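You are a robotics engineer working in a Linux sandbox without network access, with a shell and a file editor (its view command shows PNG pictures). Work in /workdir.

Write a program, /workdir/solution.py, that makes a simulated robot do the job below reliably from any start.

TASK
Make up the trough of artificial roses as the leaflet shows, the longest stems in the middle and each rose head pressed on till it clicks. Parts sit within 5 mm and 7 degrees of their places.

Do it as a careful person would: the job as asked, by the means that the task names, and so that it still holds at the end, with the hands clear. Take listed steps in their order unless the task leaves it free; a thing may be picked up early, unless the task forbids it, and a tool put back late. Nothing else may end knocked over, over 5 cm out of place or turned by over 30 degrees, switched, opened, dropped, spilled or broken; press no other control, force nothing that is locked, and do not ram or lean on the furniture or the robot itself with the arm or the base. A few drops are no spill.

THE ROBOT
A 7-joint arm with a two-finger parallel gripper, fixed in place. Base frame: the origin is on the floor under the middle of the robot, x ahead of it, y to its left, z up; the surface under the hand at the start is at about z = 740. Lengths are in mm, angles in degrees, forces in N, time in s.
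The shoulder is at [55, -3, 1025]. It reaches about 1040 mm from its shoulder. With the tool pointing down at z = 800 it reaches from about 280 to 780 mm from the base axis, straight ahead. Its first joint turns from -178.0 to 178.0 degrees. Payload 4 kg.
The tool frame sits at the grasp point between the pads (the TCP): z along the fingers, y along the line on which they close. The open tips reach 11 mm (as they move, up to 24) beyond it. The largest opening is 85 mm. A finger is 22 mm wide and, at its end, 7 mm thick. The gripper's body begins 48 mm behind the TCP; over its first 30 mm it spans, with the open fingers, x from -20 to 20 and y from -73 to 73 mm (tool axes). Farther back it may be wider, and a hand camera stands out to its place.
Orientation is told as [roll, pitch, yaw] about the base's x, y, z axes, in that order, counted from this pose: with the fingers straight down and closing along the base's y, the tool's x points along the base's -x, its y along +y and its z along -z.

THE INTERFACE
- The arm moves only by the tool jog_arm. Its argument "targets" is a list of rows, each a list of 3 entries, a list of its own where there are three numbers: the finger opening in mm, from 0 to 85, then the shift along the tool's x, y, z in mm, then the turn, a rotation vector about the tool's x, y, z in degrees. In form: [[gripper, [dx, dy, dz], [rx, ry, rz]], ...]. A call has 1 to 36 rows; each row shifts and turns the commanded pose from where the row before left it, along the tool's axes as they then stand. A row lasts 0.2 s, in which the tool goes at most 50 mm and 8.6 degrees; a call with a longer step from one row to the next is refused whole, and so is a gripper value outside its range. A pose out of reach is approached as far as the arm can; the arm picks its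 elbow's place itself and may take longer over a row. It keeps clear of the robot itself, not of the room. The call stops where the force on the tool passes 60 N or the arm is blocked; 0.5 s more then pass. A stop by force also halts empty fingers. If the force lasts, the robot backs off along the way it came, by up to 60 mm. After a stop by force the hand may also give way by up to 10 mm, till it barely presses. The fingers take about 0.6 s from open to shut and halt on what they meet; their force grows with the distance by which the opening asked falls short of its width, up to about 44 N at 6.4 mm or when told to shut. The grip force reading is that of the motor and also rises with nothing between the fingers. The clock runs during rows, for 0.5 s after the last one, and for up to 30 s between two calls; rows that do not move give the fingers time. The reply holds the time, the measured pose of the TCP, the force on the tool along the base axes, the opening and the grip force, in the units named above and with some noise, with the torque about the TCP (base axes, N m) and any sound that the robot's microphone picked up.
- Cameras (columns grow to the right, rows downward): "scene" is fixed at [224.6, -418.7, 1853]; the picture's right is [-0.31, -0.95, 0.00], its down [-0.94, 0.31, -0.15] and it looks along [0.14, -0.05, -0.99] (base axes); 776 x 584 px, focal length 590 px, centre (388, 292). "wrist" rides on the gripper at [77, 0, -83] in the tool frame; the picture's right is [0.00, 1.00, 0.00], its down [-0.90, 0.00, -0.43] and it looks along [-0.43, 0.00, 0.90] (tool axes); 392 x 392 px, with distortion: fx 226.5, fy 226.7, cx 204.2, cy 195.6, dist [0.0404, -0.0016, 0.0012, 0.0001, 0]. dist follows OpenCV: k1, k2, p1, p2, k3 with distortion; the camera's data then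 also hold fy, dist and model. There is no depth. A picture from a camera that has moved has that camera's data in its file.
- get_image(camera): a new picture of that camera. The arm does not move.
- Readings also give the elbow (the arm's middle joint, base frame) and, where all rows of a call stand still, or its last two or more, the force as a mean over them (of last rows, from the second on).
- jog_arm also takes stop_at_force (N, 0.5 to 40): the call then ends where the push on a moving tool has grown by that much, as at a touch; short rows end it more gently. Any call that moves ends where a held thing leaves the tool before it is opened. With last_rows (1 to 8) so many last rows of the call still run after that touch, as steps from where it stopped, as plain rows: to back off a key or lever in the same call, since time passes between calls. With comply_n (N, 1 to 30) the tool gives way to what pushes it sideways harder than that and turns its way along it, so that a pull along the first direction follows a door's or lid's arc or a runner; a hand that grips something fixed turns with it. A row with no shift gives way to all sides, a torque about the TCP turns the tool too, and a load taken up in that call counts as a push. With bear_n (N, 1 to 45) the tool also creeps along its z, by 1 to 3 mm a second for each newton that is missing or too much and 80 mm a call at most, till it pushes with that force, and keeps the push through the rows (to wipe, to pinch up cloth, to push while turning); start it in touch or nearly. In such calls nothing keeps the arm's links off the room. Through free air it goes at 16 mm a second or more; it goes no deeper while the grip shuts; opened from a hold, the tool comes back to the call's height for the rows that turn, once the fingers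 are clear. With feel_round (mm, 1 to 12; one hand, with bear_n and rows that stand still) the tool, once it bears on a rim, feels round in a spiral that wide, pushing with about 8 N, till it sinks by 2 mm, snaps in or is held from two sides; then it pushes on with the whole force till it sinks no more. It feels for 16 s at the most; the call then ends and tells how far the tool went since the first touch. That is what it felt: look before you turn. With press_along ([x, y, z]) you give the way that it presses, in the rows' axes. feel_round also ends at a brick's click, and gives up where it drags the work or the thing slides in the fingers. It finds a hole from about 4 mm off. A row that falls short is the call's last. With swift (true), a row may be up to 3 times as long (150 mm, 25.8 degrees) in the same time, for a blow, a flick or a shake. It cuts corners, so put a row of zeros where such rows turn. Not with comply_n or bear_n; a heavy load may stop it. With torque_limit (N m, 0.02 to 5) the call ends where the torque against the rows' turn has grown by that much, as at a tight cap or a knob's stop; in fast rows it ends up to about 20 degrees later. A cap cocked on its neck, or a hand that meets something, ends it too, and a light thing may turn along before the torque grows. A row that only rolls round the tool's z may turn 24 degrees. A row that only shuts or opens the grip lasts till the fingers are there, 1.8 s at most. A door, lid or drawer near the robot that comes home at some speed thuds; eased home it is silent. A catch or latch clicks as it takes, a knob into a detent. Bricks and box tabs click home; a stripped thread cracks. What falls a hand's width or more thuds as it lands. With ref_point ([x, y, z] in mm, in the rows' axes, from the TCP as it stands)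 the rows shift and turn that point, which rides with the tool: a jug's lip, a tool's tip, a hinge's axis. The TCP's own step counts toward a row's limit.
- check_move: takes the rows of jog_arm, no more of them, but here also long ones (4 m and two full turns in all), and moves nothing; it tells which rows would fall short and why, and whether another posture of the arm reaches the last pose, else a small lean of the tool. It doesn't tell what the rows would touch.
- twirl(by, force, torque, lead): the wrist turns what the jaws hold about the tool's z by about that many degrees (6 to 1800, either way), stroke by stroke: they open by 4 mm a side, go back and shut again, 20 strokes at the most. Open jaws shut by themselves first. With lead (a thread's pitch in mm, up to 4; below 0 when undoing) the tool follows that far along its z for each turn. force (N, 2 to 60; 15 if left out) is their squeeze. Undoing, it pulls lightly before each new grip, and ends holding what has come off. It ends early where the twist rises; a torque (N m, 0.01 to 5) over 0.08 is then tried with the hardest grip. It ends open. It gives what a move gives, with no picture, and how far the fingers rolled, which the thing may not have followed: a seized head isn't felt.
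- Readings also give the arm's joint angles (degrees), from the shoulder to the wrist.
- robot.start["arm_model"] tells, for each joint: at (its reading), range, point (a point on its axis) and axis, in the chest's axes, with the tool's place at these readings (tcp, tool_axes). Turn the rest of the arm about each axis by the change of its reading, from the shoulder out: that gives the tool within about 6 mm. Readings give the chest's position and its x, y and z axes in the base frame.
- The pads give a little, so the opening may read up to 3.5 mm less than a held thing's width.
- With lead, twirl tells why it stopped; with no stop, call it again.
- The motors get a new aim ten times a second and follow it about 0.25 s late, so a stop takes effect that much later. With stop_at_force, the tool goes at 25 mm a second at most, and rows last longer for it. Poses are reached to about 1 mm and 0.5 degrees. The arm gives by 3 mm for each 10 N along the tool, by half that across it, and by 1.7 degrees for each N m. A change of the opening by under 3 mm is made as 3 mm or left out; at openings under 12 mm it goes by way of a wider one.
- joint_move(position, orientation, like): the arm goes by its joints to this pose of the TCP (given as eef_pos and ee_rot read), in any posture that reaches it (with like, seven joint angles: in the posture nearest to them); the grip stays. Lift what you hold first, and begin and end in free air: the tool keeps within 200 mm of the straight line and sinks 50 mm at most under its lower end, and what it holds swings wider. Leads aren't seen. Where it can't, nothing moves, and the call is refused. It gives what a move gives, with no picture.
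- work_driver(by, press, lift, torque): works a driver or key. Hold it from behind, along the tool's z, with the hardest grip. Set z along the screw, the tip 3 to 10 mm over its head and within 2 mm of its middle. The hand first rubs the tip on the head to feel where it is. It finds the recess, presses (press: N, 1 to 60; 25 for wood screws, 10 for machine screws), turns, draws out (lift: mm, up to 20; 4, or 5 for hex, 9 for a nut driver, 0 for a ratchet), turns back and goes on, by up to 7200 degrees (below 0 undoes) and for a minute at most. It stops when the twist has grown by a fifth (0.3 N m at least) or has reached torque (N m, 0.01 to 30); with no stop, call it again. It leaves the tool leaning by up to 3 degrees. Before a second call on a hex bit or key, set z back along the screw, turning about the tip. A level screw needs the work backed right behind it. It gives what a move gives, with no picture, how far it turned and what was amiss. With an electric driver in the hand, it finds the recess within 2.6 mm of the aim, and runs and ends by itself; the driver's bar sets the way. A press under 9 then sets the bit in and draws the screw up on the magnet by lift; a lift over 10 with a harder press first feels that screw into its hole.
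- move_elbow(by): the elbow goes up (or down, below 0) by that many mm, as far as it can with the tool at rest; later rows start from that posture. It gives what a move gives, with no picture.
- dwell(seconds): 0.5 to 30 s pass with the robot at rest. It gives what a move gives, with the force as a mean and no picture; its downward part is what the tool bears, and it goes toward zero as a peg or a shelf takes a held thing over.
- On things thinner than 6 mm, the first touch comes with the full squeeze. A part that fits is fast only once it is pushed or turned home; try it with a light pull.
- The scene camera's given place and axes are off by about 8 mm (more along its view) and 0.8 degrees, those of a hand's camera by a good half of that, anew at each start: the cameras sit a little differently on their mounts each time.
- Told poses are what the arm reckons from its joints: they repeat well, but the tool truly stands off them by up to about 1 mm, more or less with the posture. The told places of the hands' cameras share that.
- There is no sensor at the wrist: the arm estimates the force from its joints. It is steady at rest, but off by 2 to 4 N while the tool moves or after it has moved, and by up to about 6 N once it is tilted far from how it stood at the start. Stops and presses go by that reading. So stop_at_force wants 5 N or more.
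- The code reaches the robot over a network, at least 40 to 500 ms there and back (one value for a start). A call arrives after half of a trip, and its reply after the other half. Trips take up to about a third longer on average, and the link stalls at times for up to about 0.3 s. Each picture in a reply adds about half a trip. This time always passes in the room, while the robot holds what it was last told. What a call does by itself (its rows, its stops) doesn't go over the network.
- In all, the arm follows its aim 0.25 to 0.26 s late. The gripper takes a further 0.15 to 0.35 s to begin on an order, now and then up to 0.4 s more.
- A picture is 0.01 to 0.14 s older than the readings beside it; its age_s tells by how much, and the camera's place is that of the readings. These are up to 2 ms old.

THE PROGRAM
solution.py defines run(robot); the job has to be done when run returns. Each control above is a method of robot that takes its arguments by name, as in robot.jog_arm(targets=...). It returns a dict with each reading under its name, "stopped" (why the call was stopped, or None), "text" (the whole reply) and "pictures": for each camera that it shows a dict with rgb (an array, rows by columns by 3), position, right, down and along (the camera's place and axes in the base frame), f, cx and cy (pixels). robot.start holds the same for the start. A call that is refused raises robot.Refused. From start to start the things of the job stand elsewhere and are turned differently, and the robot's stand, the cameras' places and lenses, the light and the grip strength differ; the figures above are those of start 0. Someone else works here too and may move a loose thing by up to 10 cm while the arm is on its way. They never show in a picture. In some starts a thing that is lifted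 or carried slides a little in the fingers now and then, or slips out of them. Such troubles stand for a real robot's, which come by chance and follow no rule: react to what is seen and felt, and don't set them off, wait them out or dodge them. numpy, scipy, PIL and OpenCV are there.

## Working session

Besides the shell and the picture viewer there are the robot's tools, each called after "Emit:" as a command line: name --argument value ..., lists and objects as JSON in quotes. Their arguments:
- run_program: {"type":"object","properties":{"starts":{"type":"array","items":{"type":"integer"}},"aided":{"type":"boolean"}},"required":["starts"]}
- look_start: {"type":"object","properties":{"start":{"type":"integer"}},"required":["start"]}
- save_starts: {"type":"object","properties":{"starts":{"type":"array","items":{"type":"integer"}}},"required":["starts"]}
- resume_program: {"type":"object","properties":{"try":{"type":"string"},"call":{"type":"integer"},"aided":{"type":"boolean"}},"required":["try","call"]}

Start 0 reads:
clock: 0.0
eef_pos: [269.1, -379.7, 1019.8]
ee_rot: [0.0, 0.0, 0.0]
force: [0.0, 0.0, 0.0]
wrist_torque: [0.0, 0.0, 0.0]
opening: 85.2
grip_force: 0.1
joint angles: [-60.1, 18.5, 1.7, 89.0, -0.6, 72.5, -118.1]
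elbow: [122.0, -118.9, 1423.9]
chest position: [-0.1, -0.1, 1024.7]
chest axes: [[1.0, -0.0002, 0.0], [0.0002, 1.0, 0.0], [0.0, 0.0, 1.0]]
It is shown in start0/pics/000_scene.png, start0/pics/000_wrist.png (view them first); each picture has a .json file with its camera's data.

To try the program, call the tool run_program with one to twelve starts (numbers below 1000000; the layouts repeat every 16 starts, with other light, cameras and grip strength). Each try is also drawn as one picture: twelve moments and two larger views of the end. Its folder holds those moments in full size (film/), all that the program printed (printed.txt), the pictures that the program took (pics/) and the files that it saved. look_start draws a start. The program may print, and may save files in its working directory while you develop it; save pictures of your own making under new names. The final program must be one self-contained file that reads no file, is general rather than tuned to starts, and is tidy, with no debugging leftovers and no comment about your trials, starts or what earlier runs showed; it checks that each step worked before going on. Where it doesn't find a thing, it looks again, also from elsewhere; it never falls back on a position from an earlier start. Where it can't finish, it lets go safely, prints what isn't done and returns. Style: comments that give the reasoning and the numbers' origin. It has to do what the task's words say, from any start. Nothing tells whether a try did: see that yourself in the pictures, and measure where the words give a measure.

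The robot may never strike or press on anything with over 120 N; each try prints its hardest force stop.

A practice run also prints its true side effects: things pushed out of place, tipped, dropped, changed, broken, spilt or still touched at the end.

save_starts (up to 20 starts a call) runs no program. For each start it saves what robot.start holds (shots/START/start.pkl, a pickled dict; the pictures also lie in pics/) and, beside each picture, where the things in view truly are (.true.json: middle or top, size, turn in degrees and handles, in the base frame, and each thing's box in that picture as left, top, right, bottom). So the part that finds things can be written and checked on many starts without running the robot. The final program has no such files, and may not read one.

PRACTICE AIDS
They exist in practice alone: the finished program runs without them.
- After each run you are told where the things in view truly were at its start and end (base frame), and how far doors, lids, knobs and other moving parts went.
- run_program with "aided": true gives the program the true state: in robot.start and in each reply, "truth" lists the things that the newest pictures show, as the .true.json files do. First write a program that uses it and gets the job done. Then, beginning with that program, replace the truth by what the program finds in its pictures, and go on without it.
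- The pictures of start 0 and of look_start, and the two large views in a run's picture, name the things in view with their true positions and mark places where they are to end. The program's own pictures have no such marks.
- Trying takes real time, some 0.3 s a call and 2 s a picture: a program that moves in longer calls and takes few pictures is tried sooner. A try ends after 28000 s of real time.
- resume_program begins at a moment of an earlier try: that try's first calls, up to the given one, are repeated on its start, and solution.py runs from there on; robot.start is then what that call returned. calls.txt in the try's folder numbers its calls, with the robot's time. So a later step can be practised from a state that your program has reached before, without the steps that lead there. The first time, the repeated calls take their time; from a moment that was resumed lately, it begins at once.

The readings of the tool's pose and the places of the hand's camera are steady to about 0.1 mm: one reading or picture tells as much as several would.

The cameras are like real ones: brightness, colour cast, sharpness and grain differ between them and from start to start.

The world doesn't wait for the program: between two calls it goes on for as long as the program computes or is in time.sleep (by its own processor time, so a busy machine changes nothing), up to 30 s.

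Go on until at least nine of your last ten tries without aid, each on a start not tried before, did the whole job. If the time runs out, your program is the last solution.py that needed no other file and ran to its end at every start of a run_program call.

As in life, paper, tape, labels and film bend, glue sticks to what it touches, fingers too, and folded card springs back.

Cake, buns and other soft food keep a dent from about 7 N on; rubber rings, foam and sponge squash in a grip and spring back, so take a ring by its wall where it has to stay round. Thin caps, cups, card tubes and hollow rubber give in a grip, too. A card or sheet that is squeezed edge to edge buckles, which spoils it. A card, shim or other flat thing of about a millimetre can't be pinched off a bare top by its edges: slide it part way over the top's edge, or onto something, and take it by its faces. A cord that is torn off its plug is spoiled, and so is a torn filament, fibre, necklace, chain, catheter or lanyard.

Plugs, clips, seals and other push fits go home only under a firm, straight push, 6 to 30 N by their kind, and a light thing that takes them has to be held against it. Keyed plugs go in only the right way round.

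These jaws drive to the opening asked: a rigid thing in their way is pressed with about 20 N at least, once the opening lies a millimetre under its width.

```bash
cd /workdir; ls -laR . | head -50; cat start0/pics/*.json; nproc; free -g; python3 -c "import cv2, scipy, numpy; print(cv2.__version__, scipy.__version__, numpy.__version__)"
```

```text
.:
total 16
drwxr-xr-x  4 agent agent 4096 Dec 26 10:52 .
drwxr-xr-x 22 root  root  4096 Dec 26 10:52 ..
drwxr-xr-x  2 agent agent 4096 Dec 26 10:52 pics
drwxr-xr-x  3 agent agent 4096 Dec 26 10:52 start0

./pics:
total 8
drwxr-xr-x 2 agent agent 4096 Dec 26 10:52 .
drwxr-xr-x 4 agent agent 4096 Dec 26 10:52 ..

./start0:
total 12
drwxr-xr-x 3 agent agent 4096 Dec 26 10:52 .
drwxr-xr-x 4 agent agent 4096 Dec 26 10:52 ..
drwxr-xr-x 2 agent agent 4096 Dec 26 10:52 pics

./start0/pics:
total 900
drwxr-xr-x 2 agent agent   4096 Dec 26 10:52 .
drwxr-xr-x 3 agent agent   4096 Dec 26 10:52 ..
-rw-r--r-- 1 agent agent    196 Jan  1  1970 000_scene.json
-rw-r--r-- 1 agent agent 693693 Jan  1  1970 000_scene.png
-rw-r--r-- 1 agent agent    273 Jan  1  1970 000_wrist.json
-rw-r--r-- 1 agent agent 207024 Jan  1  1970 000_wrist.png
{"position": [224.6, -418.7, 1853.0], "right": [-0.3126, -0.9499, 0.0], "down": [-0.939, 0.309, -0.1513], "along": [0.1437, -0.0473, -0.9885], "f": 590.2, "cx": 388.0, "cy": 292.0, "age_s": 0.098}{"position": [191.5, -380.0, 1103.1], "right": [0.0007, 1.0, 0.0003], "down": [0.9027, -0.0008, 0.4304], "along": [0.4304, -0.0001, -0.9027], "f": 226.5, "cx": 204.2, "cy": 195.6, "fy": 226.7, "dist": [0.0404, -0.0016, 0.0012, 0.0001, 0], "model": "radial", "age_s": 0.088}2
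               total        used        free      shared  buff/cache   available
Mem:               3           0           3           0           0           3
Swap:              0           0           0
4.12.0 1.16.1 2.3.5
```

View /workdir/start0/pics/000_scene.png

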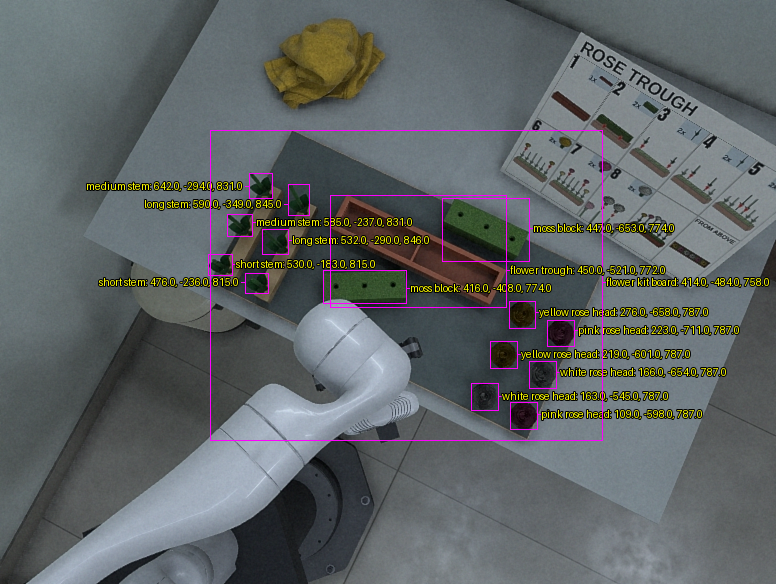

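View /workdir/start0/pics/000_wrist.png

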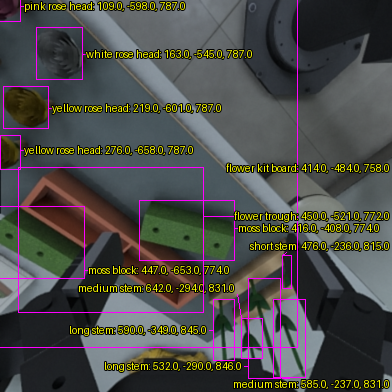

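Emit:
save_starts --starts '[0,1,2,3,4,5,6,7,8,9,10,11,12,13,14,15]'

```text
shots/0: start.pkl, pics/000_scene.true.json, pics/000_wrist.true.json
shots/1: start.pkl, pics/000_scene.true.json, pics/000_wrist.true.json
shots/2: start.pkl, pics/000_scene.true.json, pics/000_wrist.true.json
shots/3: start.pkl, pics/000_scene.true.json, pics/000_wrist.true.json
shots/4: start.pkl, pics/000_scene.true.json, pics/000_wrist.true.json
shots/5: start.pkl, pics/000_scene.true.json, pics/000_wrist.true.json
shots/6: start.pkl, pics/000_scene.true.json, pics/000_wrist.true.json
shots/7: start.pkl, pics/000_scene.true.json, pics/000_wrist.true.json
shots/8: start.pkl, pics/000_scene.true.json, pics/000_wrist.true.json
shots/9: start.pkl, pics/000_scene.true.json, pics/000_wrist.true.json
shots/10: start.pkl, pics/000_scene.true.json, pics/000_wrist.true.json
shots/11: start.pkl, pics/000_scene.true.json, pics/000_wrist.true.json
shots/12: start.pkl, pics/000_scene.true.json, pics/000_wrist.true.json
shots/13: start.pkl, pics/000_scene.true.json, pics/000_wrist.true.json
shots/14: start.pkl, pics/000_scene.true.json, pics/000_wrist.true.json
shots/15: start.pkl, pics/000_scene.true.json, pics/000_wrist.true.json
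```

```bash
cd /workdir; ls -R shots/0; cat shots/0/pics/000_scene.true.json; echo; python3 -c "
import pickle
d=pickle.load(open('shots/0/start.pkl','rb'))
for k,v in d.items():
    if k=='pictures':
        for c,p in v.items(): print(c,{a:(b if a!='rgb' else b.shape) for a,b in p.items()})
    else: print(k,v)
"
python3 -c "
import pickle,cv2,numpy as np
for g in range(4):
  ims=[pickle.load(open(f'shots/{i}/start.pkl','rb'))['pictures']['scene']['rgb'] for i in range(4*g,4*g+4)]
  cv2.imwrite(f'/tmp/sc{g}.png',np.vstack([np.hstack(ims[:2]),np.hstack(ims[2:])])[:,:,::-1])
"
```

```text
shots/0:
pics
start.pkl

shots/0/pics:
000_scene.json
000_scene.png
000_scene.true.json
000_wrist.json
000_wrist.png
000_wrist.true.json
{"time_s": 0.0, "things": [{"name": "moss block", "centre": [416.0, -408.0, 774.0], "size": [149.0, 50.0, 50.0], "yaw": -107.0, "tilt": 0, "foot_top_z": [749.0, 799.0], "box": [323, 270, 406, 303]}, {"name": "moss block", "centre": [447.0, -653.0, 774.0], "size": [149.0, 50.0, 50.0], "yaw": -135.0, "tilt": 0, "foot_top_z": [749.0, 799.0], "box": [442, 198, 529, 261]}, {"name": "short stem", "centre": [530.0, -183.0, 815.0], "size": [39.0, 37.0, 125.0], "yaw": -135.0, "tilt": 0, "foot_top_z": [753.0, 878.0], "box": [208, 254, 232, 275]}, {"name": "medium stem", "centre": [585.0, -237.0, 831.0], "size": [39.0, 37.0, 155.0], "yaw": -135.0, "tilt": 2, "foot_top_z": [752.0, 909.0], "box": [227, 214, 252, 236]}, {"name": "long stem", "centre": [590.0, -349.0, 845.0], "size": [39.0, 37.0, 185.0], "yaw": -135.0, "tilt": 0, "foot_top_z": [753.0, 938.0], "box": [288, 184, 309, 215]}, {"name": "long stem", "centre": [532.0, -290.0, 846.0], "size": [39.0, 37.0, 185.0], "yaw": -135.0, "tilt": 2, "foot_top_z": [752.0, 939.0], "box": [262, 229, 288, 254]}, {"name":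 "medium stem", "centre": [642.0, -294.0, 831.0], "size": [39.0, 37.0, 155.0], "yaw": -135.0, "tilt": 2, "foot_top_z": [752.0, 909.0], "box": [249, 173, 272, 198]}, {"name": "short stem", "centre": [476.0, -236.0, 815.0], "size": [39.0, 37.0, 125.0], "yaw": -135.0, "tilt": 0, "foot_top_z": [753.0, 878.0], "box": [245, 273, 268, 293]}, {"name": "yellow rose head", "centre": [219.0, -601.0, 787.0], "size": [44.0, 44.0, 44.0], "yaw": -135.0, "tilt": 0, "foot_top_z": [765.0, 809.0], "box": [490, 341, 517, 368]}, {"name": "pink rose head", "centre": [223.0, -711.0, 787.0], "size": [44.0, 44.0, 44.0], "yaw": -135.0, "tilt": 0, "foot_top_z": [765.0, 809.0], "box": [547, 320, 574, 346]}, {"name": "white rose head", "centre": [163.0, -545.0, 787.0], "size": [44.0, 44.0, 44.0], "yaw": -135.0, "tilt": 0, "foot_top_z": [765.0, 809.0], "box": [471, 383, 498, 410]}, {"name": "white rose head", "centre": [166.0, -654.0, 787.0], "size": [44.0, 44.0, 44.0], "yaw": -135.0, "tilt": 0, "foot_top_z": [765.0, 809.0], "box": [529, 361, 556, 388]}, {"name": "pink rose head", "centre": [109.0, -598.0, 787.0], "size": [44.0, 44.0, 44.0], "yaw": -135.0, "tilt": 0, "foot_top_z": [765.0, 809.0], "box": [510, 402, 537, 429]}, {"name": "yellow rose head", "centre": [276.0, -658.0, 787.0], "size": [44.0, 44.0, 44.0], "yaw": -135.0, "tilt": 0, "foot_top_z": [765.0, 809.0], "box": [509, 301, 535, 328]}, {"name": "flower kit board", "centre": [414.0, -484.0, 758.0], "size": [660.0, 340.0, 37.0], "yaw": -135.0, "tilt": 0, "foot_top_z": [740.0, 777.0], "box": [210, 130, 602, 440]}, {"name": "flower trough", "centre": [450.0, -521.0, 772.0], "size": [324.0, 70.0, 46.0], "yaw": -135.0, "tilt": 0, "foot_top_z": [749.0, 795.0], "box": [330, 195, 506, 307]}]}
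stopped None
text clock: 0.0
eef_pos: [269.1, -379.7, 1019.8]
ee_rot: [0.0, 0.0, 0.0]
force: [0.0, 0.0, 0.0]
wrist_torque: [0.0, 0.0, 0.0]
opening: 85.2
grip_force: 0.1
joint angles: [-60.1, 18.5, 1.7, 89.0, -0.6, 72.5, -118.1]
elbow: [122.0, -118.9, 1423.9]
chest position: [-0.1, -0.1, 1024.7]
chest axes: [[1.0, -0.0002, 0.0], [0.0002, 1.0, 0.0], [0.0, 0.0, 1.0]]
clock 0.0
eef_pos [269.1, -379.7, 1019.8]
ee_rot [0.0, 0.0, 0.0]
force [0.0, 0.0, 0.0]
wrist_torque [0.0, 0.0, 0.0]
opening 85.2
grip_force 0.1
joint angles [-60.1, 18.5, 1.7, 89.0, -0.6, 72.5, -118.1]
elbow [122.0, -118.9, 1423.9]
chest position [-0.1, -0.1, 1024.7]
chest axes [[1.0, -0.0002, 0.0], [0.0002, 1.0, 0.0], [0.0, 0.0, 1.0]]
scene {'position': array([ 224.6, -418.7, 1853. ]), 'right': array([-0.3126, -0.9499,  0.    ]), 'down': array([-0.939 ,  0.309 , -0.1513]), 'along': array([ 0.1437, -0.0473, -0.9885]), 'f': 590.2, 'cx': 388.0, 'cy': 292.0, 'age_s': 0.098, 'rgb': (584, 776, 3)}
wrist {'position': array([ 191.5, -380. , 1103.1]), 'right': array([7.e-04, 1.e+00, 3.e-04]), 'down': array([ 9.027e-01, -8.000e-04,  4.304e-01]), 'along': array([ 4.304e-01, -1.000e-04, -9.027e-01]), 'f': 226.5, 'cx': 204.2, 'cy': 195.6, 'fy': 226.7, 'dist': array([ 0.0404, -0.0016,  0.0012,  0.0001,  0.    ]), 'model': 'radial', 'age_s': 0.088, 'rgb': (392, 392, 3)}
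arm_model {'at': [-60.11, 18.48, 1.7, 89.01, -0.56, 72.53, -118.08], 'range': [[-175.0, 175.0], [-126.0, 126.0], [-175.0, 175.0], [2.0, 145.0], [-175.0, 175.0], [-117.0, 117.0], [-175.0, 175.0]], 'point': [[60.0, 0.0, -128.4], [55.3, -2.7, 0.0], [83.0, -63.7, 199.5], [121.9, -118.5, 399.0], [221.1, -290.8, 336.3], [268.9, -379.9, 304.5], [269.0, -379.8, 137.0]], 'axis': [[0.0, 0.0, 1.0], [0.867, 0.4983, 0.0], [-0.1579, 0.2748, -0.9484], [0.8807, 0.4736, -0.0094], [-0.4492, 0.8414, 0.3005], [0.8821, 0.471, -0.0001], [0.0002, -0.0002, 1.0]], 'slides': [False, False, False, False, False, False, False], 'tcp': [269.0, -379.7, -5.0], 'tool_axes': [[-1.0, -0.0003, 0.0002], [-0.0003, 1.0, 0.0002], [-0.0002, 0.0002, -1.0]]}
```

View /tmp/sc0.png

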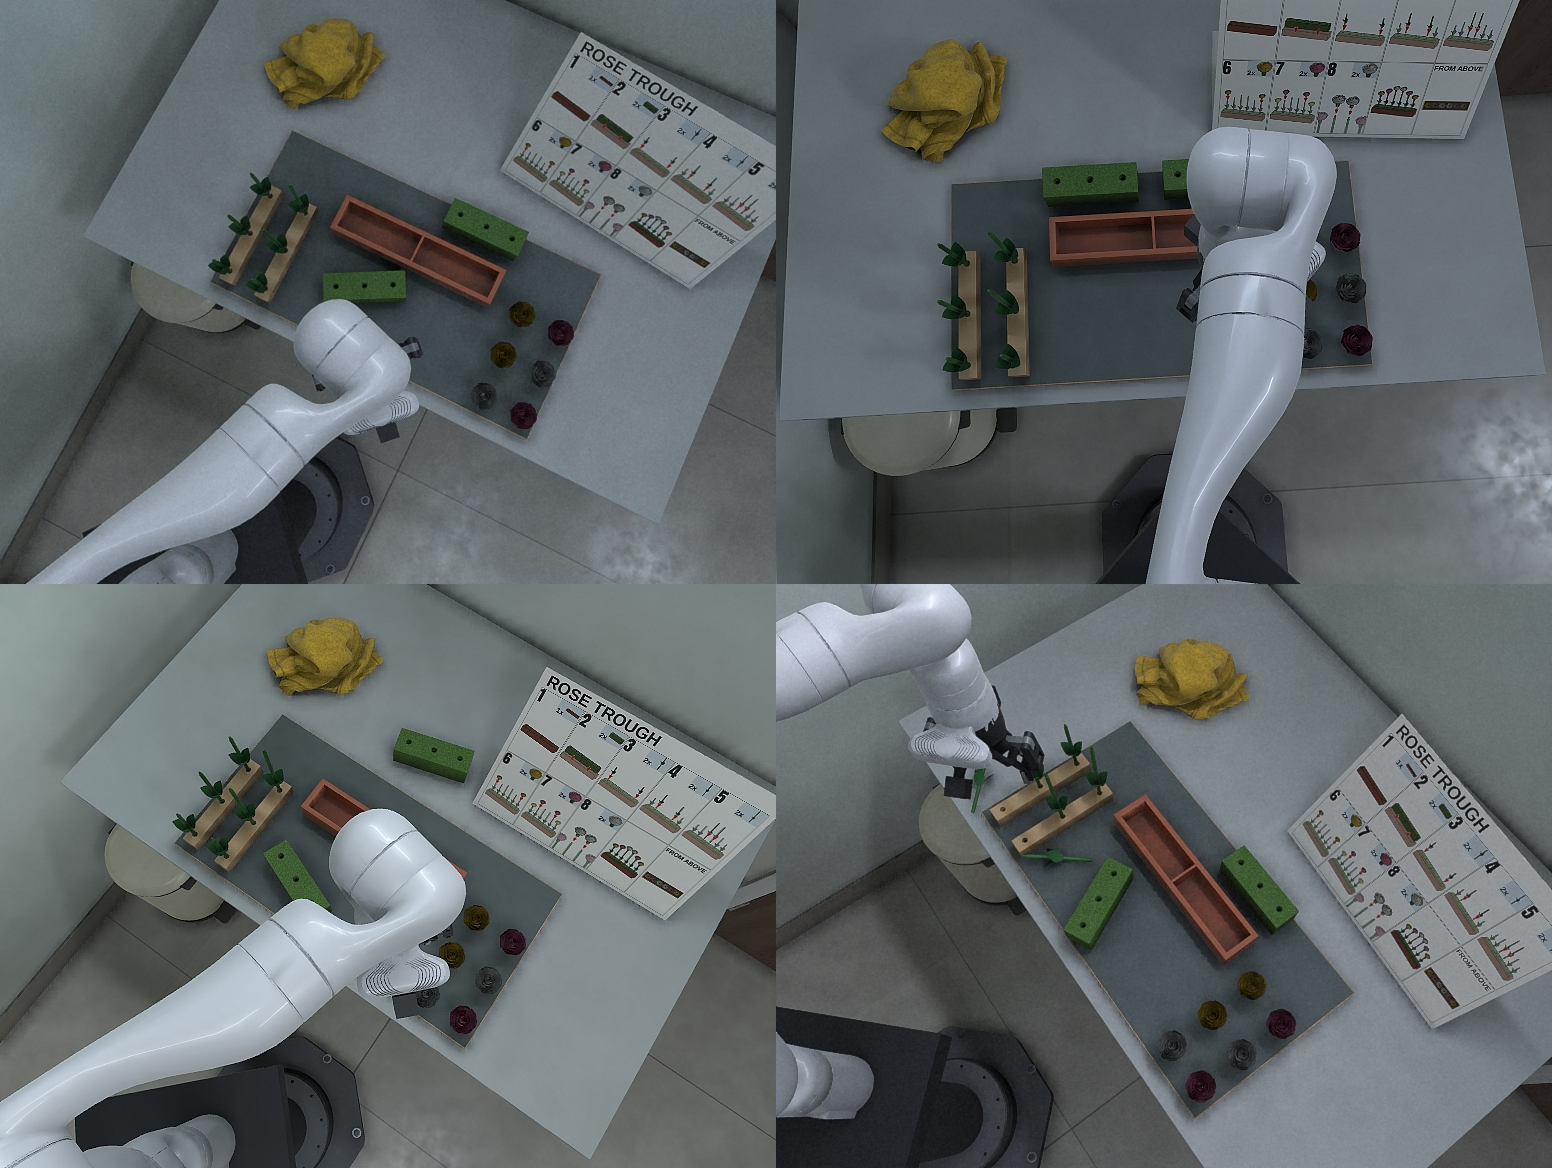

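View /tmp/sc1.png

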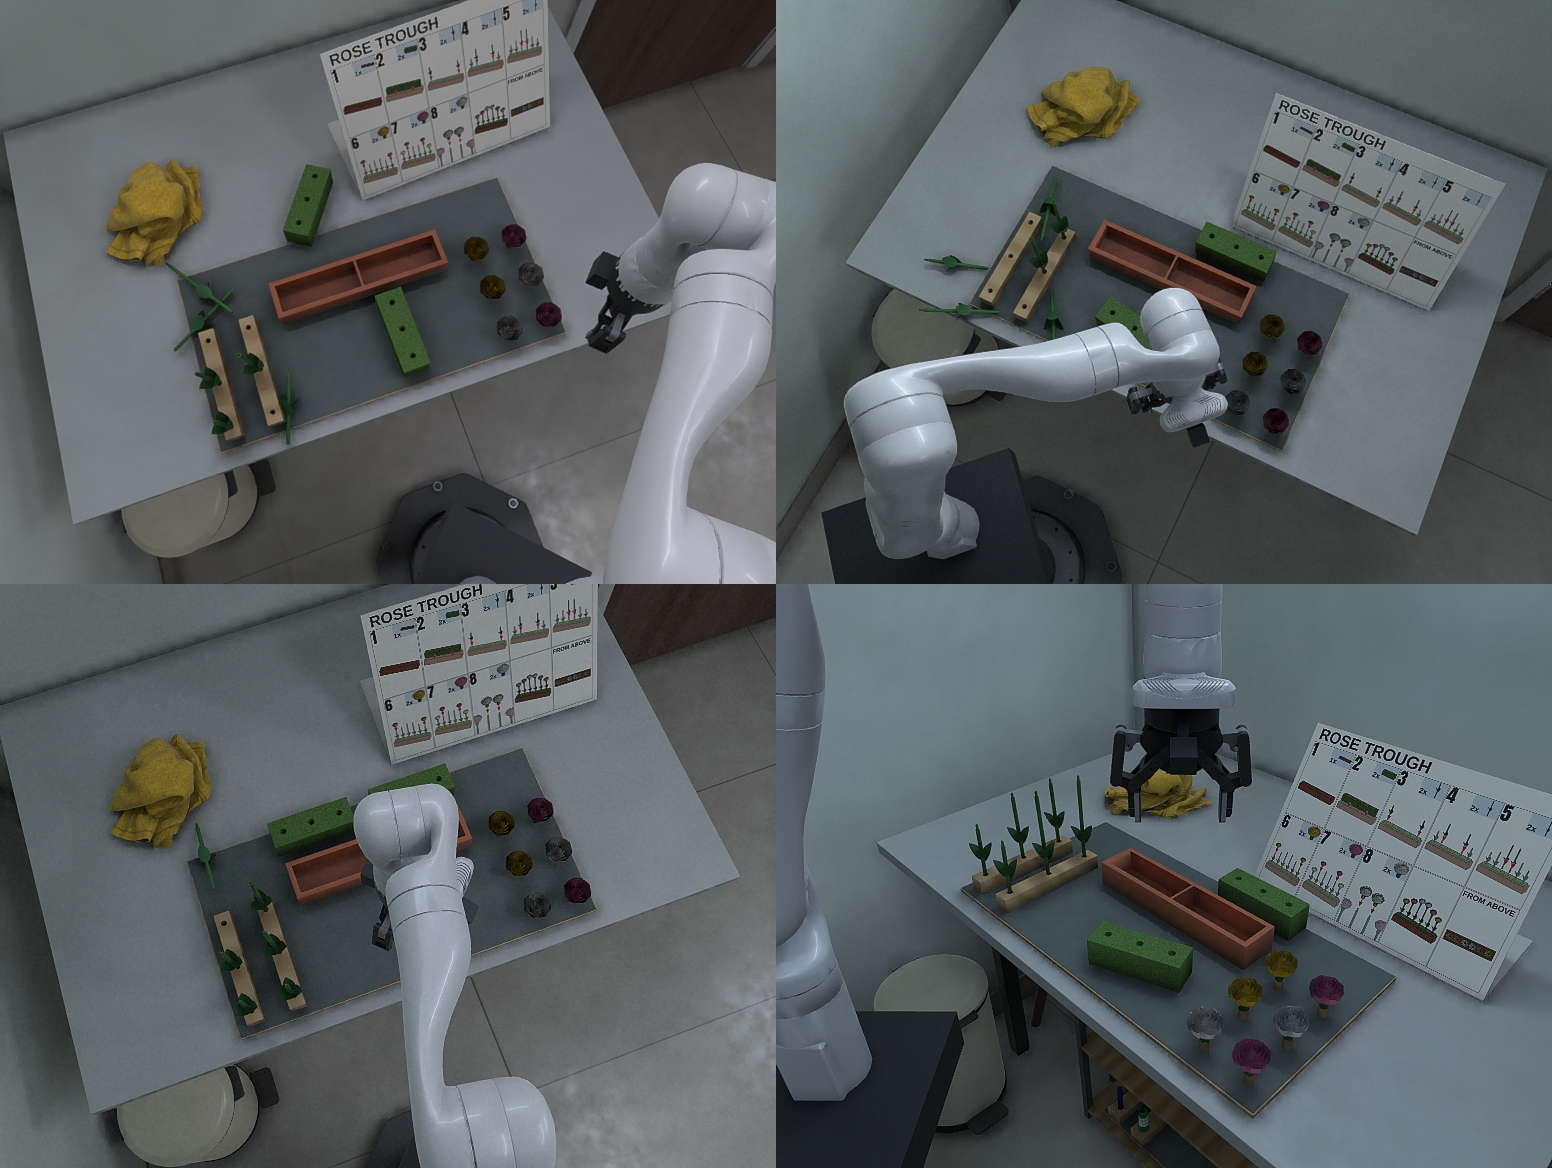

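View /tmp/sc2.png

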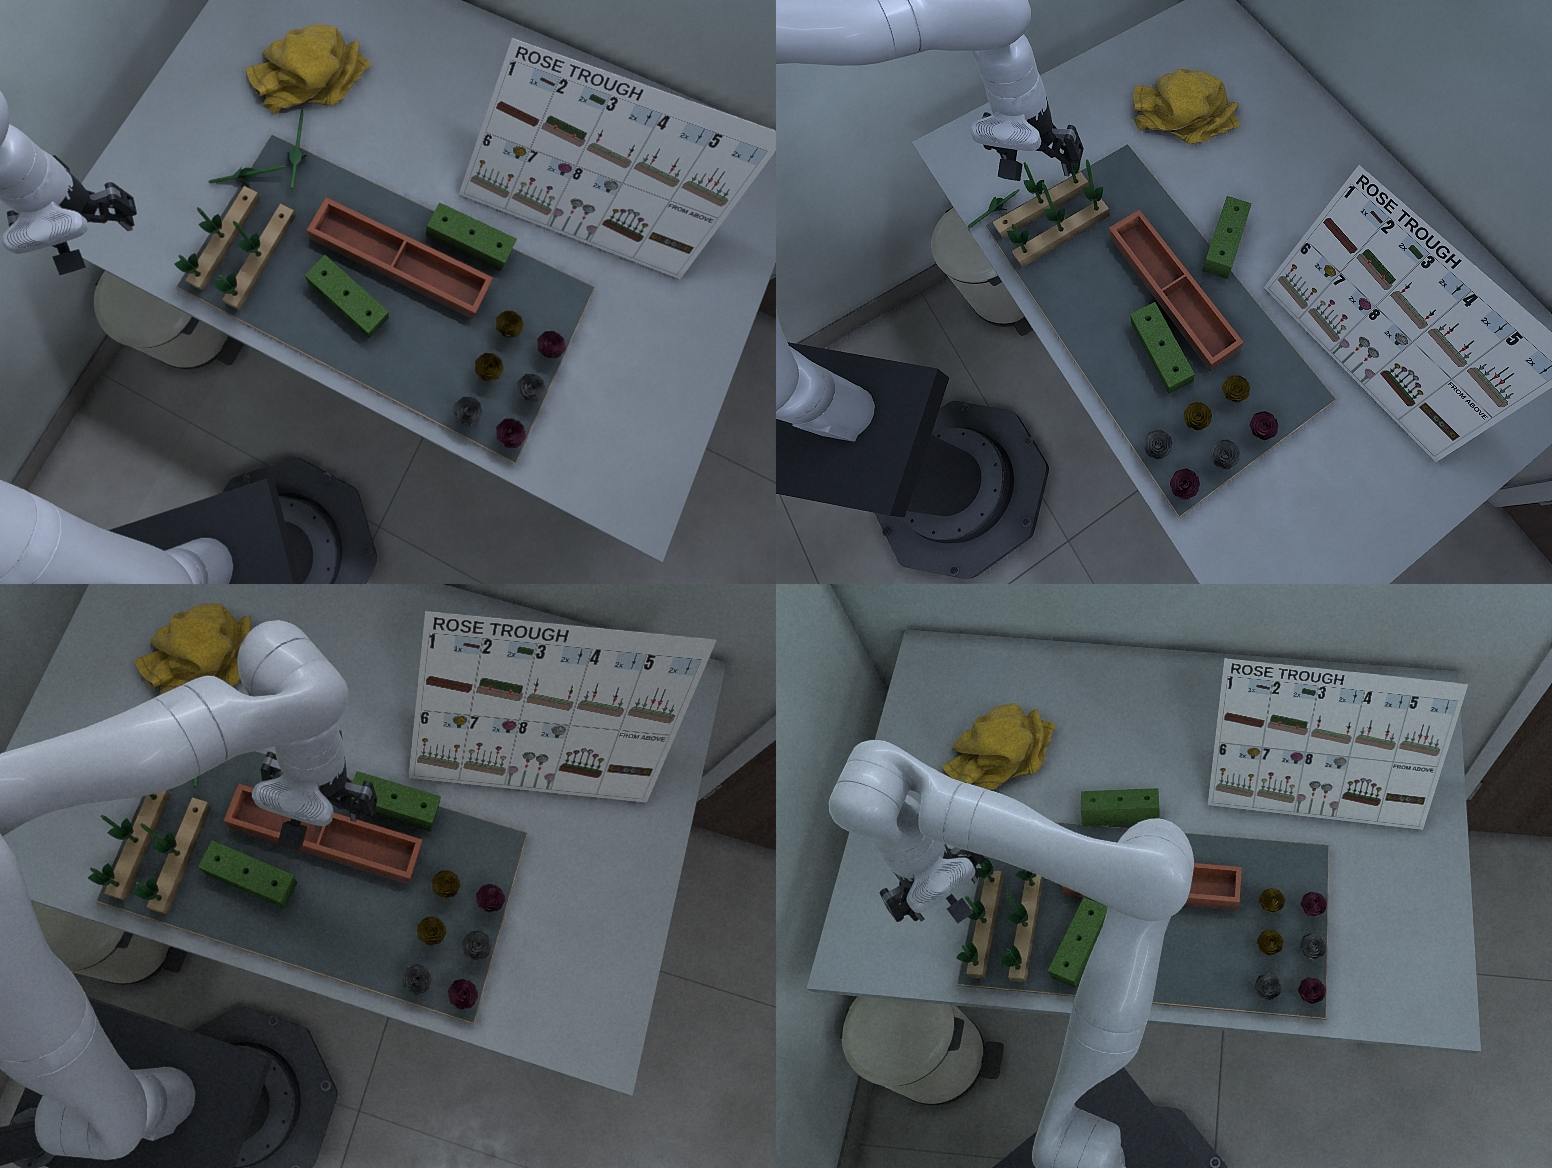

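View /tmp/sc3.png

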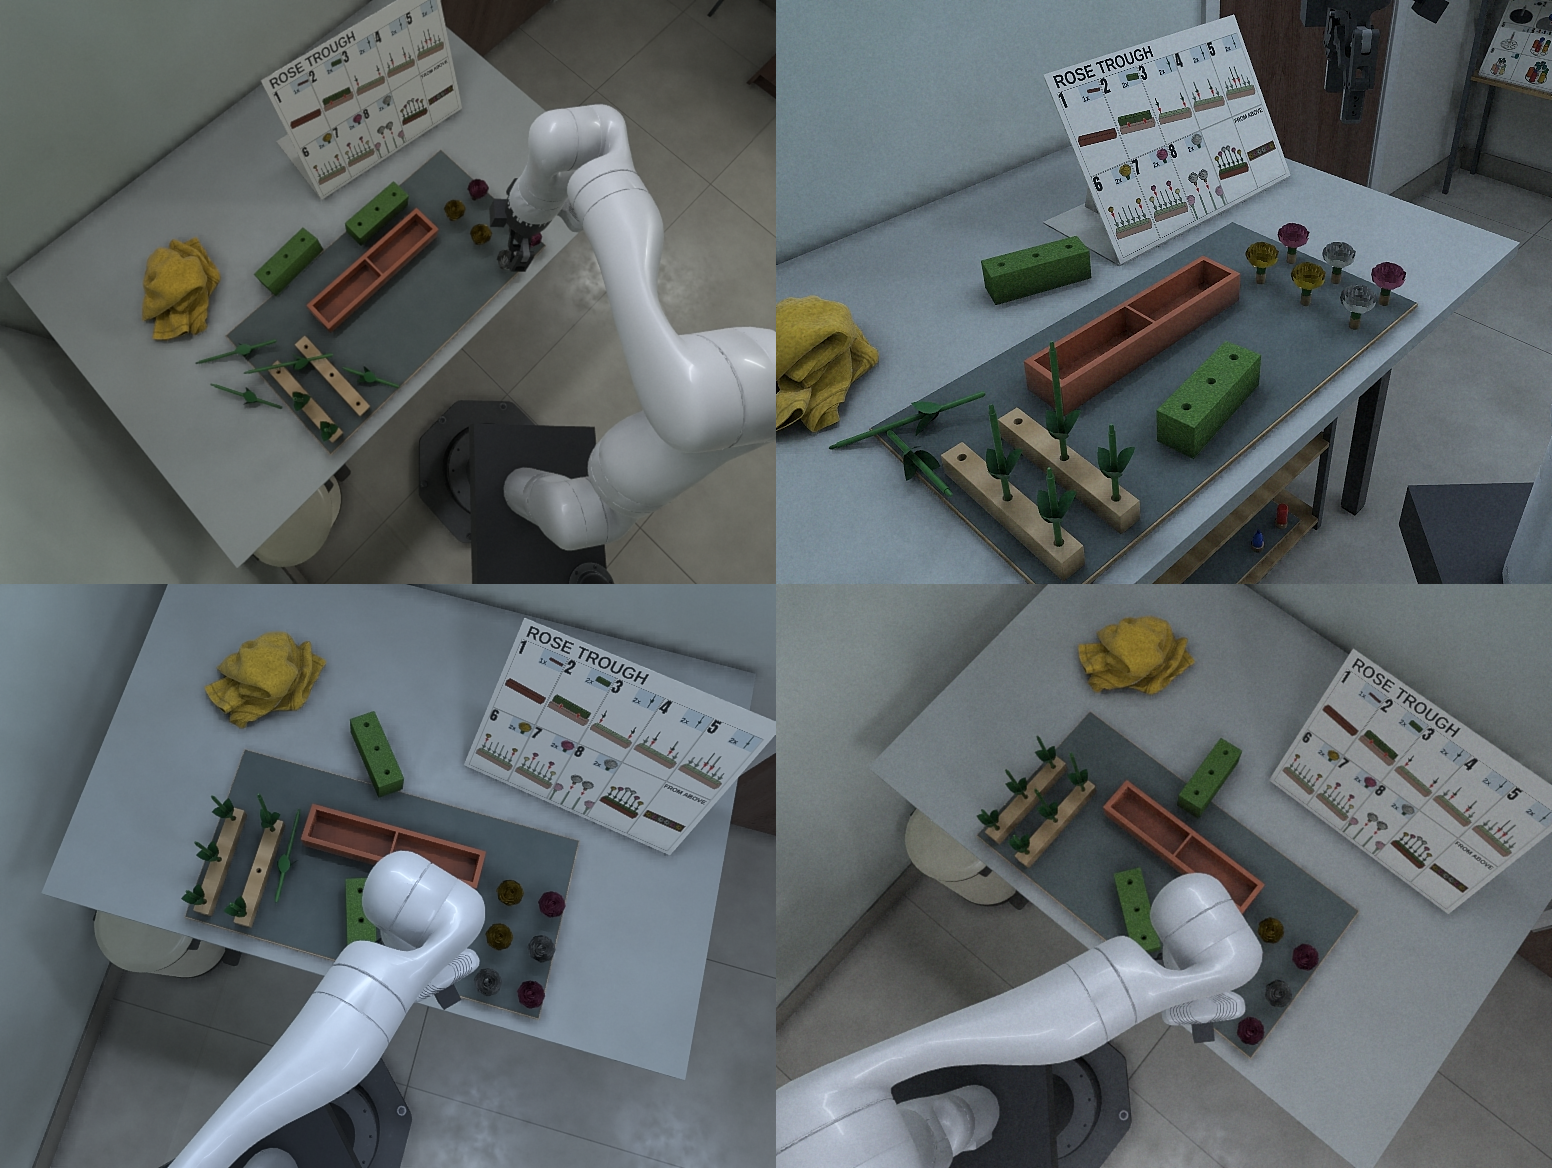

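```bash
cd /workdir; cat > /tmp/tab.py <<'E'
import json,pickle,numpy as np,sys
for i in map(int,sys.argv[1:]):
    T={}
    th=json.load(open(f'shots/{i}/pics/000_scene.true.json'))['things']
    d=pickle.load(open(f'shots/{i}/start.pkl','rb'))
    b=[t for t in th if t['name']=='flower kit board'][0]
    a=np.radians(b['yaw']);c=np.array(b['centre'][:2])
    R=np.array([[np.cos(a),np.sin(a)],[-np.sin(a),np.cos(a)]])
    print('---',i,'board',b['centre'],b['yaw'],b['foot_top_z'],'eef',d['eef_pos'],d['ee_rot'],'robot in board',(R@(-c)).round(), 'sh',d['arm_model']['point'][1], d['chest position'],'cam',d['pictures']['scene']['position'].round(), d['pictures']['scene']['f'])
    for t in th:
        if t is b: continue
        if 'head' in t['name'] and i>0: continue
        if 'stem' in t['name'] and t['tilt']<10 and i>0: continue
        p=R@(np.array(t['centre'][:2])-c)
        print('   %-17s'%t['name'],p.round(),t['centre'][2]-b['foot_top_z'][0],'yaw',(t['yaw']-b['yaw']+180)%360-180,'tilt',t['tilt'],np.array(t['foot_top_z'])-b['foot_top_z'][0], {k:v for k,v in t.items() if k not in('name','centre','size','yaw','tilt','foot_top_z','box')})
E
python3 /tmp/tab.py $(seq 0 15)
python3 -c "
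import pickle,cv2,numpy as np
im=pickle.load(open('shots/7/start.pkl','rb'))['pictures']['scene']['rgb']
cv2.imwrite('/tmp/a.png',cv2.resize(im[130:420,480:776,::-1],None,fx=4,fy=4,interpolation=cv2.INTER_CUBIC))
"
```

```text
--- 0 board [414.0, -484.0, 758.0] -135.0 [740.0, 777.0] eef [269.1, -379.7, 1019.8] [0.0, 0.0, 0.0] robot in board [ -49. -635.] sh [55.3, -2.7, 0.0] [-0.1, -0.1, 1024.7] cam [ 225. -419. 1853.] 590.2
   moss block        [-55. -52.] 34.0 yaw 28.0 tilt 0 [ 9. 59.] {}
   moss block        [ 96. 143.] 34.0 yaw 0.0 tilt 0 [ 9. 59.] {}
   short stem        [-295. -131.] 75.0 yaw 0.0 tilt 0 [ 13. 138.] {}
   medium stem       [-296.  -54.] 91.0 yaw 0.0 tilt 2 [ 12. 169.] {}
   long stem         [-220.   29.] 105.0 yaw 0.0 tilt 0 [ 13. 198.] {}
   long stem         [-221.  -54.] 106.0 yaw 0.0 tilt 2 [ 12. 199.] {}
   medium stem       [-296.   27.] 91.0 yaw 0.0 tilt 2 [ 12. 169.] {}
   short stem        [-219. -132.] 75.0 yaw 0.0 tilt 0 [ 13. 138.] {}
   yellow rose head  [221. -55.] 47.0 yaw 0.0 tilt 0 [25. 69.] {}
   pink rose head    [296.  25.] 47.0 yaw 0.0 tilt 0 [25. 69.] {}
   white rose head   [ 221. -134.] 47.0 yaw 0.0 tilt 0 [25. 69.] {}
   white rose head   [296. -55.] 47.0 yaw 0.0 tilt 0 [25. 69.] {}
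   pink rose head    [ 296. -135.] 47.0 yaw 0.0 tilt 0 [25. 69.] {}
   yellow rose head  [221.  25.] 47.0 yaw 0.0 tilt 0 [25. 69.] {}
   flower trough     [ 1. 52.] 32.0 yaw 0.0 tilt 0 [ 9. 55.] {}
--- 1 board [414.0, -343.0, 758.0] -135.0 [740.0, 777.0] eef [301.7, -346.6, 1048.5] [0.0, 0.0, -0.1] robot in board [  50. -535.] sh [55.6, -3.1, 0.0] [0.0, 0.1, 1024.7] cam [ 236. -169. 1844.] 693.9
   moss block        [-95. 143.] 34.0 yaw 0.0 tilt 0 [ 9. 59.] {}
   moss block        [ 95. 142.] 34.0 yaw 0.0 tilt 0 [ 9. 59.] {}
   flower trough     [ 1. 52.] 32.0 yaw 0.0 tilt 0 [ 9. 55.] {}
--- 2 board [484.0, -343.0, 758.0] -135.0 [740.0, 777.0] eef [287.1, -344.8, 1083.7] [0.0, 0.0, 0.0] robot in board [ 100. -585.] sh [55.6, -3.1, 0.0] [-0.1, -0.2, 1025.0] cam [ 167. -302. 1830.] 589.1
   moss block        [ -83. -100.] 34.0 yaw 159.0 tilt 0 [ 9. 59.] {}
   moss block        [-23. 259.] 25.0 yaw 16.0 tilt 0 [ 0. 50.] {}
   flower trough     [ 0. 52.] 32.0 yaw 0.0 tilt 0 [ 9. 55.] {}
--- 3 board [449.0, -449.0, 758.0] -135.0 [740.0, 777.0] eef [500.5, -210.8, 1049.5] [0.0, 0.0, 0.0] robot in board [  -0. -635.] sh [59.6, -5.4, 0.0] [0.1, 0.0, 1024.8] cam [ 113. -496. 1837.] 645.7
   moss block        [-46. -93.] 34.0 yaw 116.0 tilt 0 [ 9. 59.] {}
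   moss block        [ 95. 143.] 34.0 yaw 0.0 tilt 0 [ 9. 59.] {}
   short stem        [-381. -138.] 16.0 yaw -137.0 tilt 81 [-13.  45.] {}
   short stem        [-164. -105.] 25.0 yaw -37.0 tilt 81 [-4. 54.] {}
   flower trough     [ 0. 52.] 32.0 yaw 0.0 tilt 0 [ 9. 55.] {}Traceback (most recent call last):
  File "/tmp/tab.py", line 6, in <module>
    b=[t for t in th if t['name']=='flower kit board'][0]
      ~~~~~~~~~~~~~~~~~~~~~~~~~~~~~~~~~~~~~~~~~~~~~~~~^^^
IndexError: list index out of range
```

View /tmp/a.png

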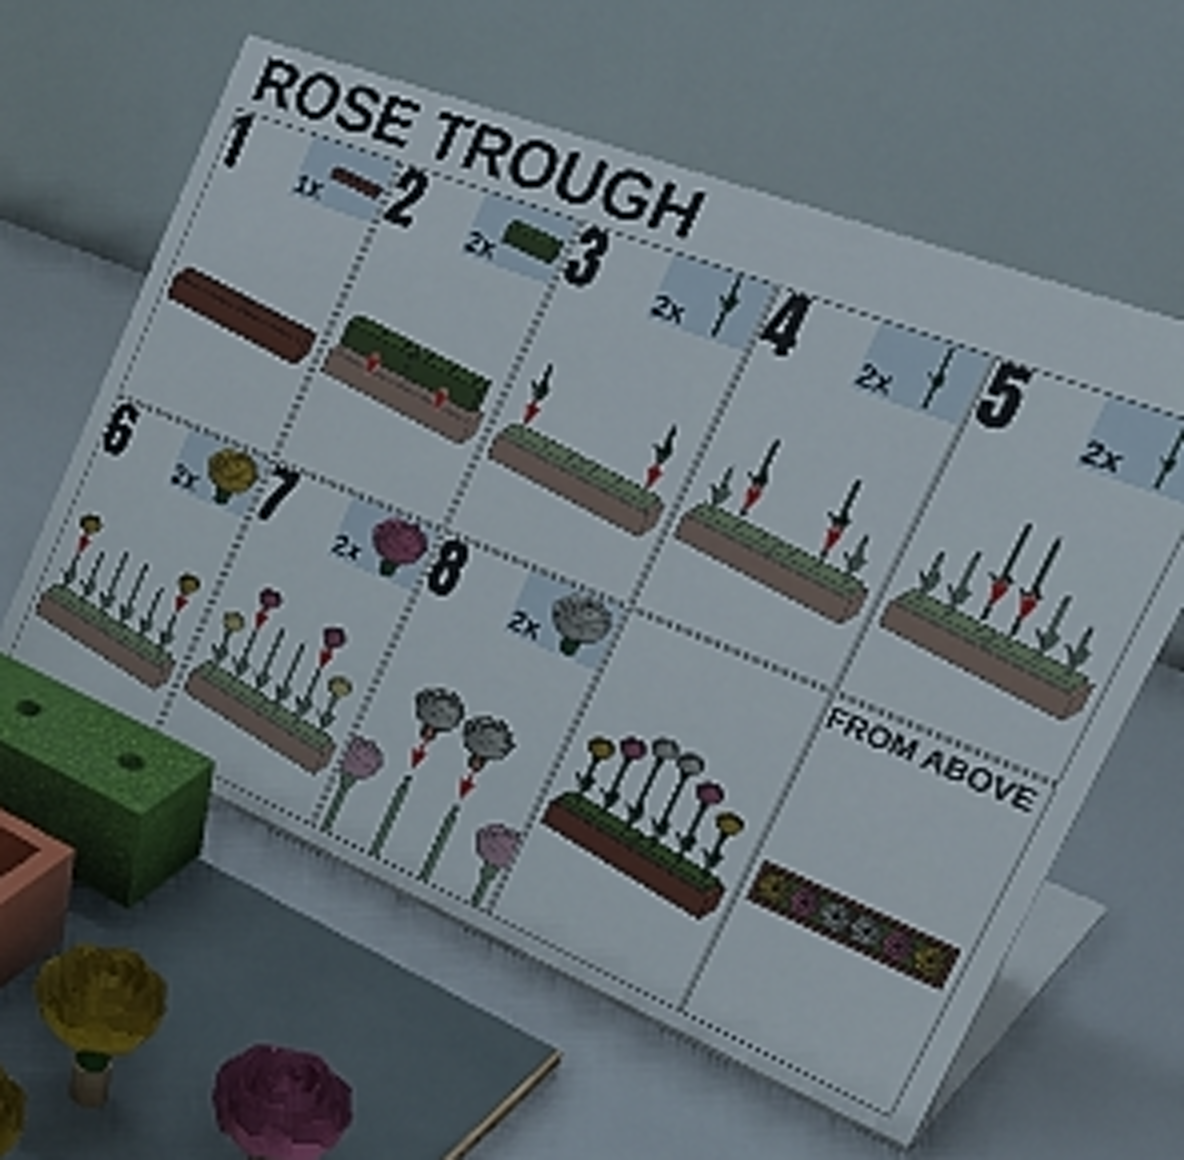

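```bash
cd /workdir; cat > /tmp/tab.py <<'E'
import json,pickle,numpy as np,sys
for i in map(int,sys.argv[1:]):
    th=json.load(open(f'shots/{i}/pics/000_scene.true.json'))['things']
    th2=json.load(open(f'shots/{i}/pics/000_wrist.true.json'))['things']
    th+= [t for t in th2 if not any(t['centre']==u['centre'] for u in th)]
    d=pickle.load(open(f'shots/{i}/start.pkl','rb'))
    b=[t for t in th if t['name']=='flower trough'][0]
    a=np.radians(b['yaw']);c=np.array(b['centre'][:2]); z0=b['foot_top_z'][0]-9
    R=np.array([[np.cos(a),np.sin(a)],[-np.sin(a),np.cos(a)]])
    print('---',i,'trough',b['centre'],b['yaw'],z0,'eef',d['eef_pos'],'robot',(R@(-c)).round(),'cam',d['pictures']['scene']['position'].round(), len(th))
    for t in th:
        if t is b or 'board' in t['name']: continue
        if 'head' in t['name'] and t['tilt']<3 and i>0: continue
        if 'stem' in t['name'] and t['tilt']<10 and i>0: continue
        p=R@(np.array(t['centre'][:2])-c)
        print('   %-12s'%t['name'],p.round(),t['centre'][2]-z0,'yaw',(t['yaw']-b['yaw']+180)%360-180,'tilt',t['tilt'])
E
python3 /tmp/tab.py $(seq 0 15)
```

```text
--- 0 trough [450.0, -521.0, 772.0] -135.0 740.0 eef [269.1, -379.7, 1019.8] robot [ -50. -687.] cam [ 225. -419. 1853.] 16
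   moss block   [ -56. -104.] 34.0 yaw 28.0 tilt 0
   moss block   [95. 91.] 34.0 yaw 0.0 tilt 0
   short stem   [-296. -182.] 75.0 yaw 0.0 tilt 0
   medium stem  [-296. -105.] 91.0 yaw 0.0 tilt 2
   long stem    [-221.  -23.] 105.0 yaw 0.0 tilt 0
   long stem    [-221. -105.] 106.0 yaw 0.0 tilt 2
   medium stem  [-296.  -25.] 91.0 yaw 0.0 tilt 2
   short stem   [-220. -183.] 75.0 yaw 0.0 tilt 0
   yellow rose head [ 220. -107.] 47.0 yaw 0.0 tilt 0
   pink rose head [295. -26.] 47.0 yaw 0.0 tilt 0
   white rose head [ 220. -186.] 47.0 yaw 0.0 tilt 0
   white rose head [ 295. -107.] 47.0 yaw 0.0 tilt 0
   pink rose head [ 296. -187.] 47.0 yaw 0.0 tilt 0
   yellow rose head [220. -26.] 47.0 yaw 0.0 tilt 0
--- 1 trough [450.0, -380.0, 772.0] -135.0 740.0 eef [301.7, -346.6, 1048.5] robot [  49. -587.] cam [ 236. -169. 1844.] 16
   moss block   [-95.  91.] 34.0 yaw 0.0 tilt 0
   moss block   [95. 91.] 34.0 yaw 0.0 tilt 0
--- 2 trough [521.0, -380.0, 772.0] -135.0 740.0 eef [287.1, -344.8, 1083.7] robot [ 100. -637.] cam [ 167. -302. 1830.] 16
   moss block   [ -83. -152.] 34.0 yaw 159.0 tilt 0
   moss block   [-23. 206.] 25.0 yaw 16.0 tilt 0
--- 3 trough [486.0, -486.0, 772.0] -135.0 740.0 eef [500.5, -210.8, 1049.5] robot [  -0. -687.] cam [ 113. -496. 1837.] 16
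   moss block   [ -46. -145.] 34.0 yaw 116.0 tilt 0
   moss block   [95. 91.] 34.0 yaw 0.0 tilt 0
   short stem   [-381. -190.] 16.0 yaw -137.0 tilt 81
   short stem   [-164. -157.] 25.0 yaw -37.0 tilt 81Traceback (most recent call last):
  File "/tmp/tab.py", line 7, in <module>
    b=[t for t in th if t['name']=='flower trough'][0]
      ~~~~~~~~~~~~~~~~~~~~~~~~~~~~~~~~~~~~~~~~~~~~~^^^
IndexError: list index out of range
```

Emit:
look_start --start 13

```text
clock: 0.0
eef_pos: [214.2, -407.0, 1071.6]
ee_rot: [-0.1, 0.0, -0.1]
force: [0.0, 0.0, 0.0]
wrist_torque: [0.0, 0.0, 0.0]
opening: 85.1
grip_force: 0.1
joint angles: [-69.4, 17.1, 0.0, 81.3, 0.0, 81.5, -110.7]
elbow: [98.1, -118.0, 1427.1]
chest position: [0.1, -0.1, 1025.0]
chest axes: [[1.0, -0.0002, 0.0], [0.0002, 1.0, 0.0], [0.0, 0.0, 1.0]]
pictures: runs/002_start13/pics/000_scene.png, runs/002_start13/pics/000_wrist.png
```

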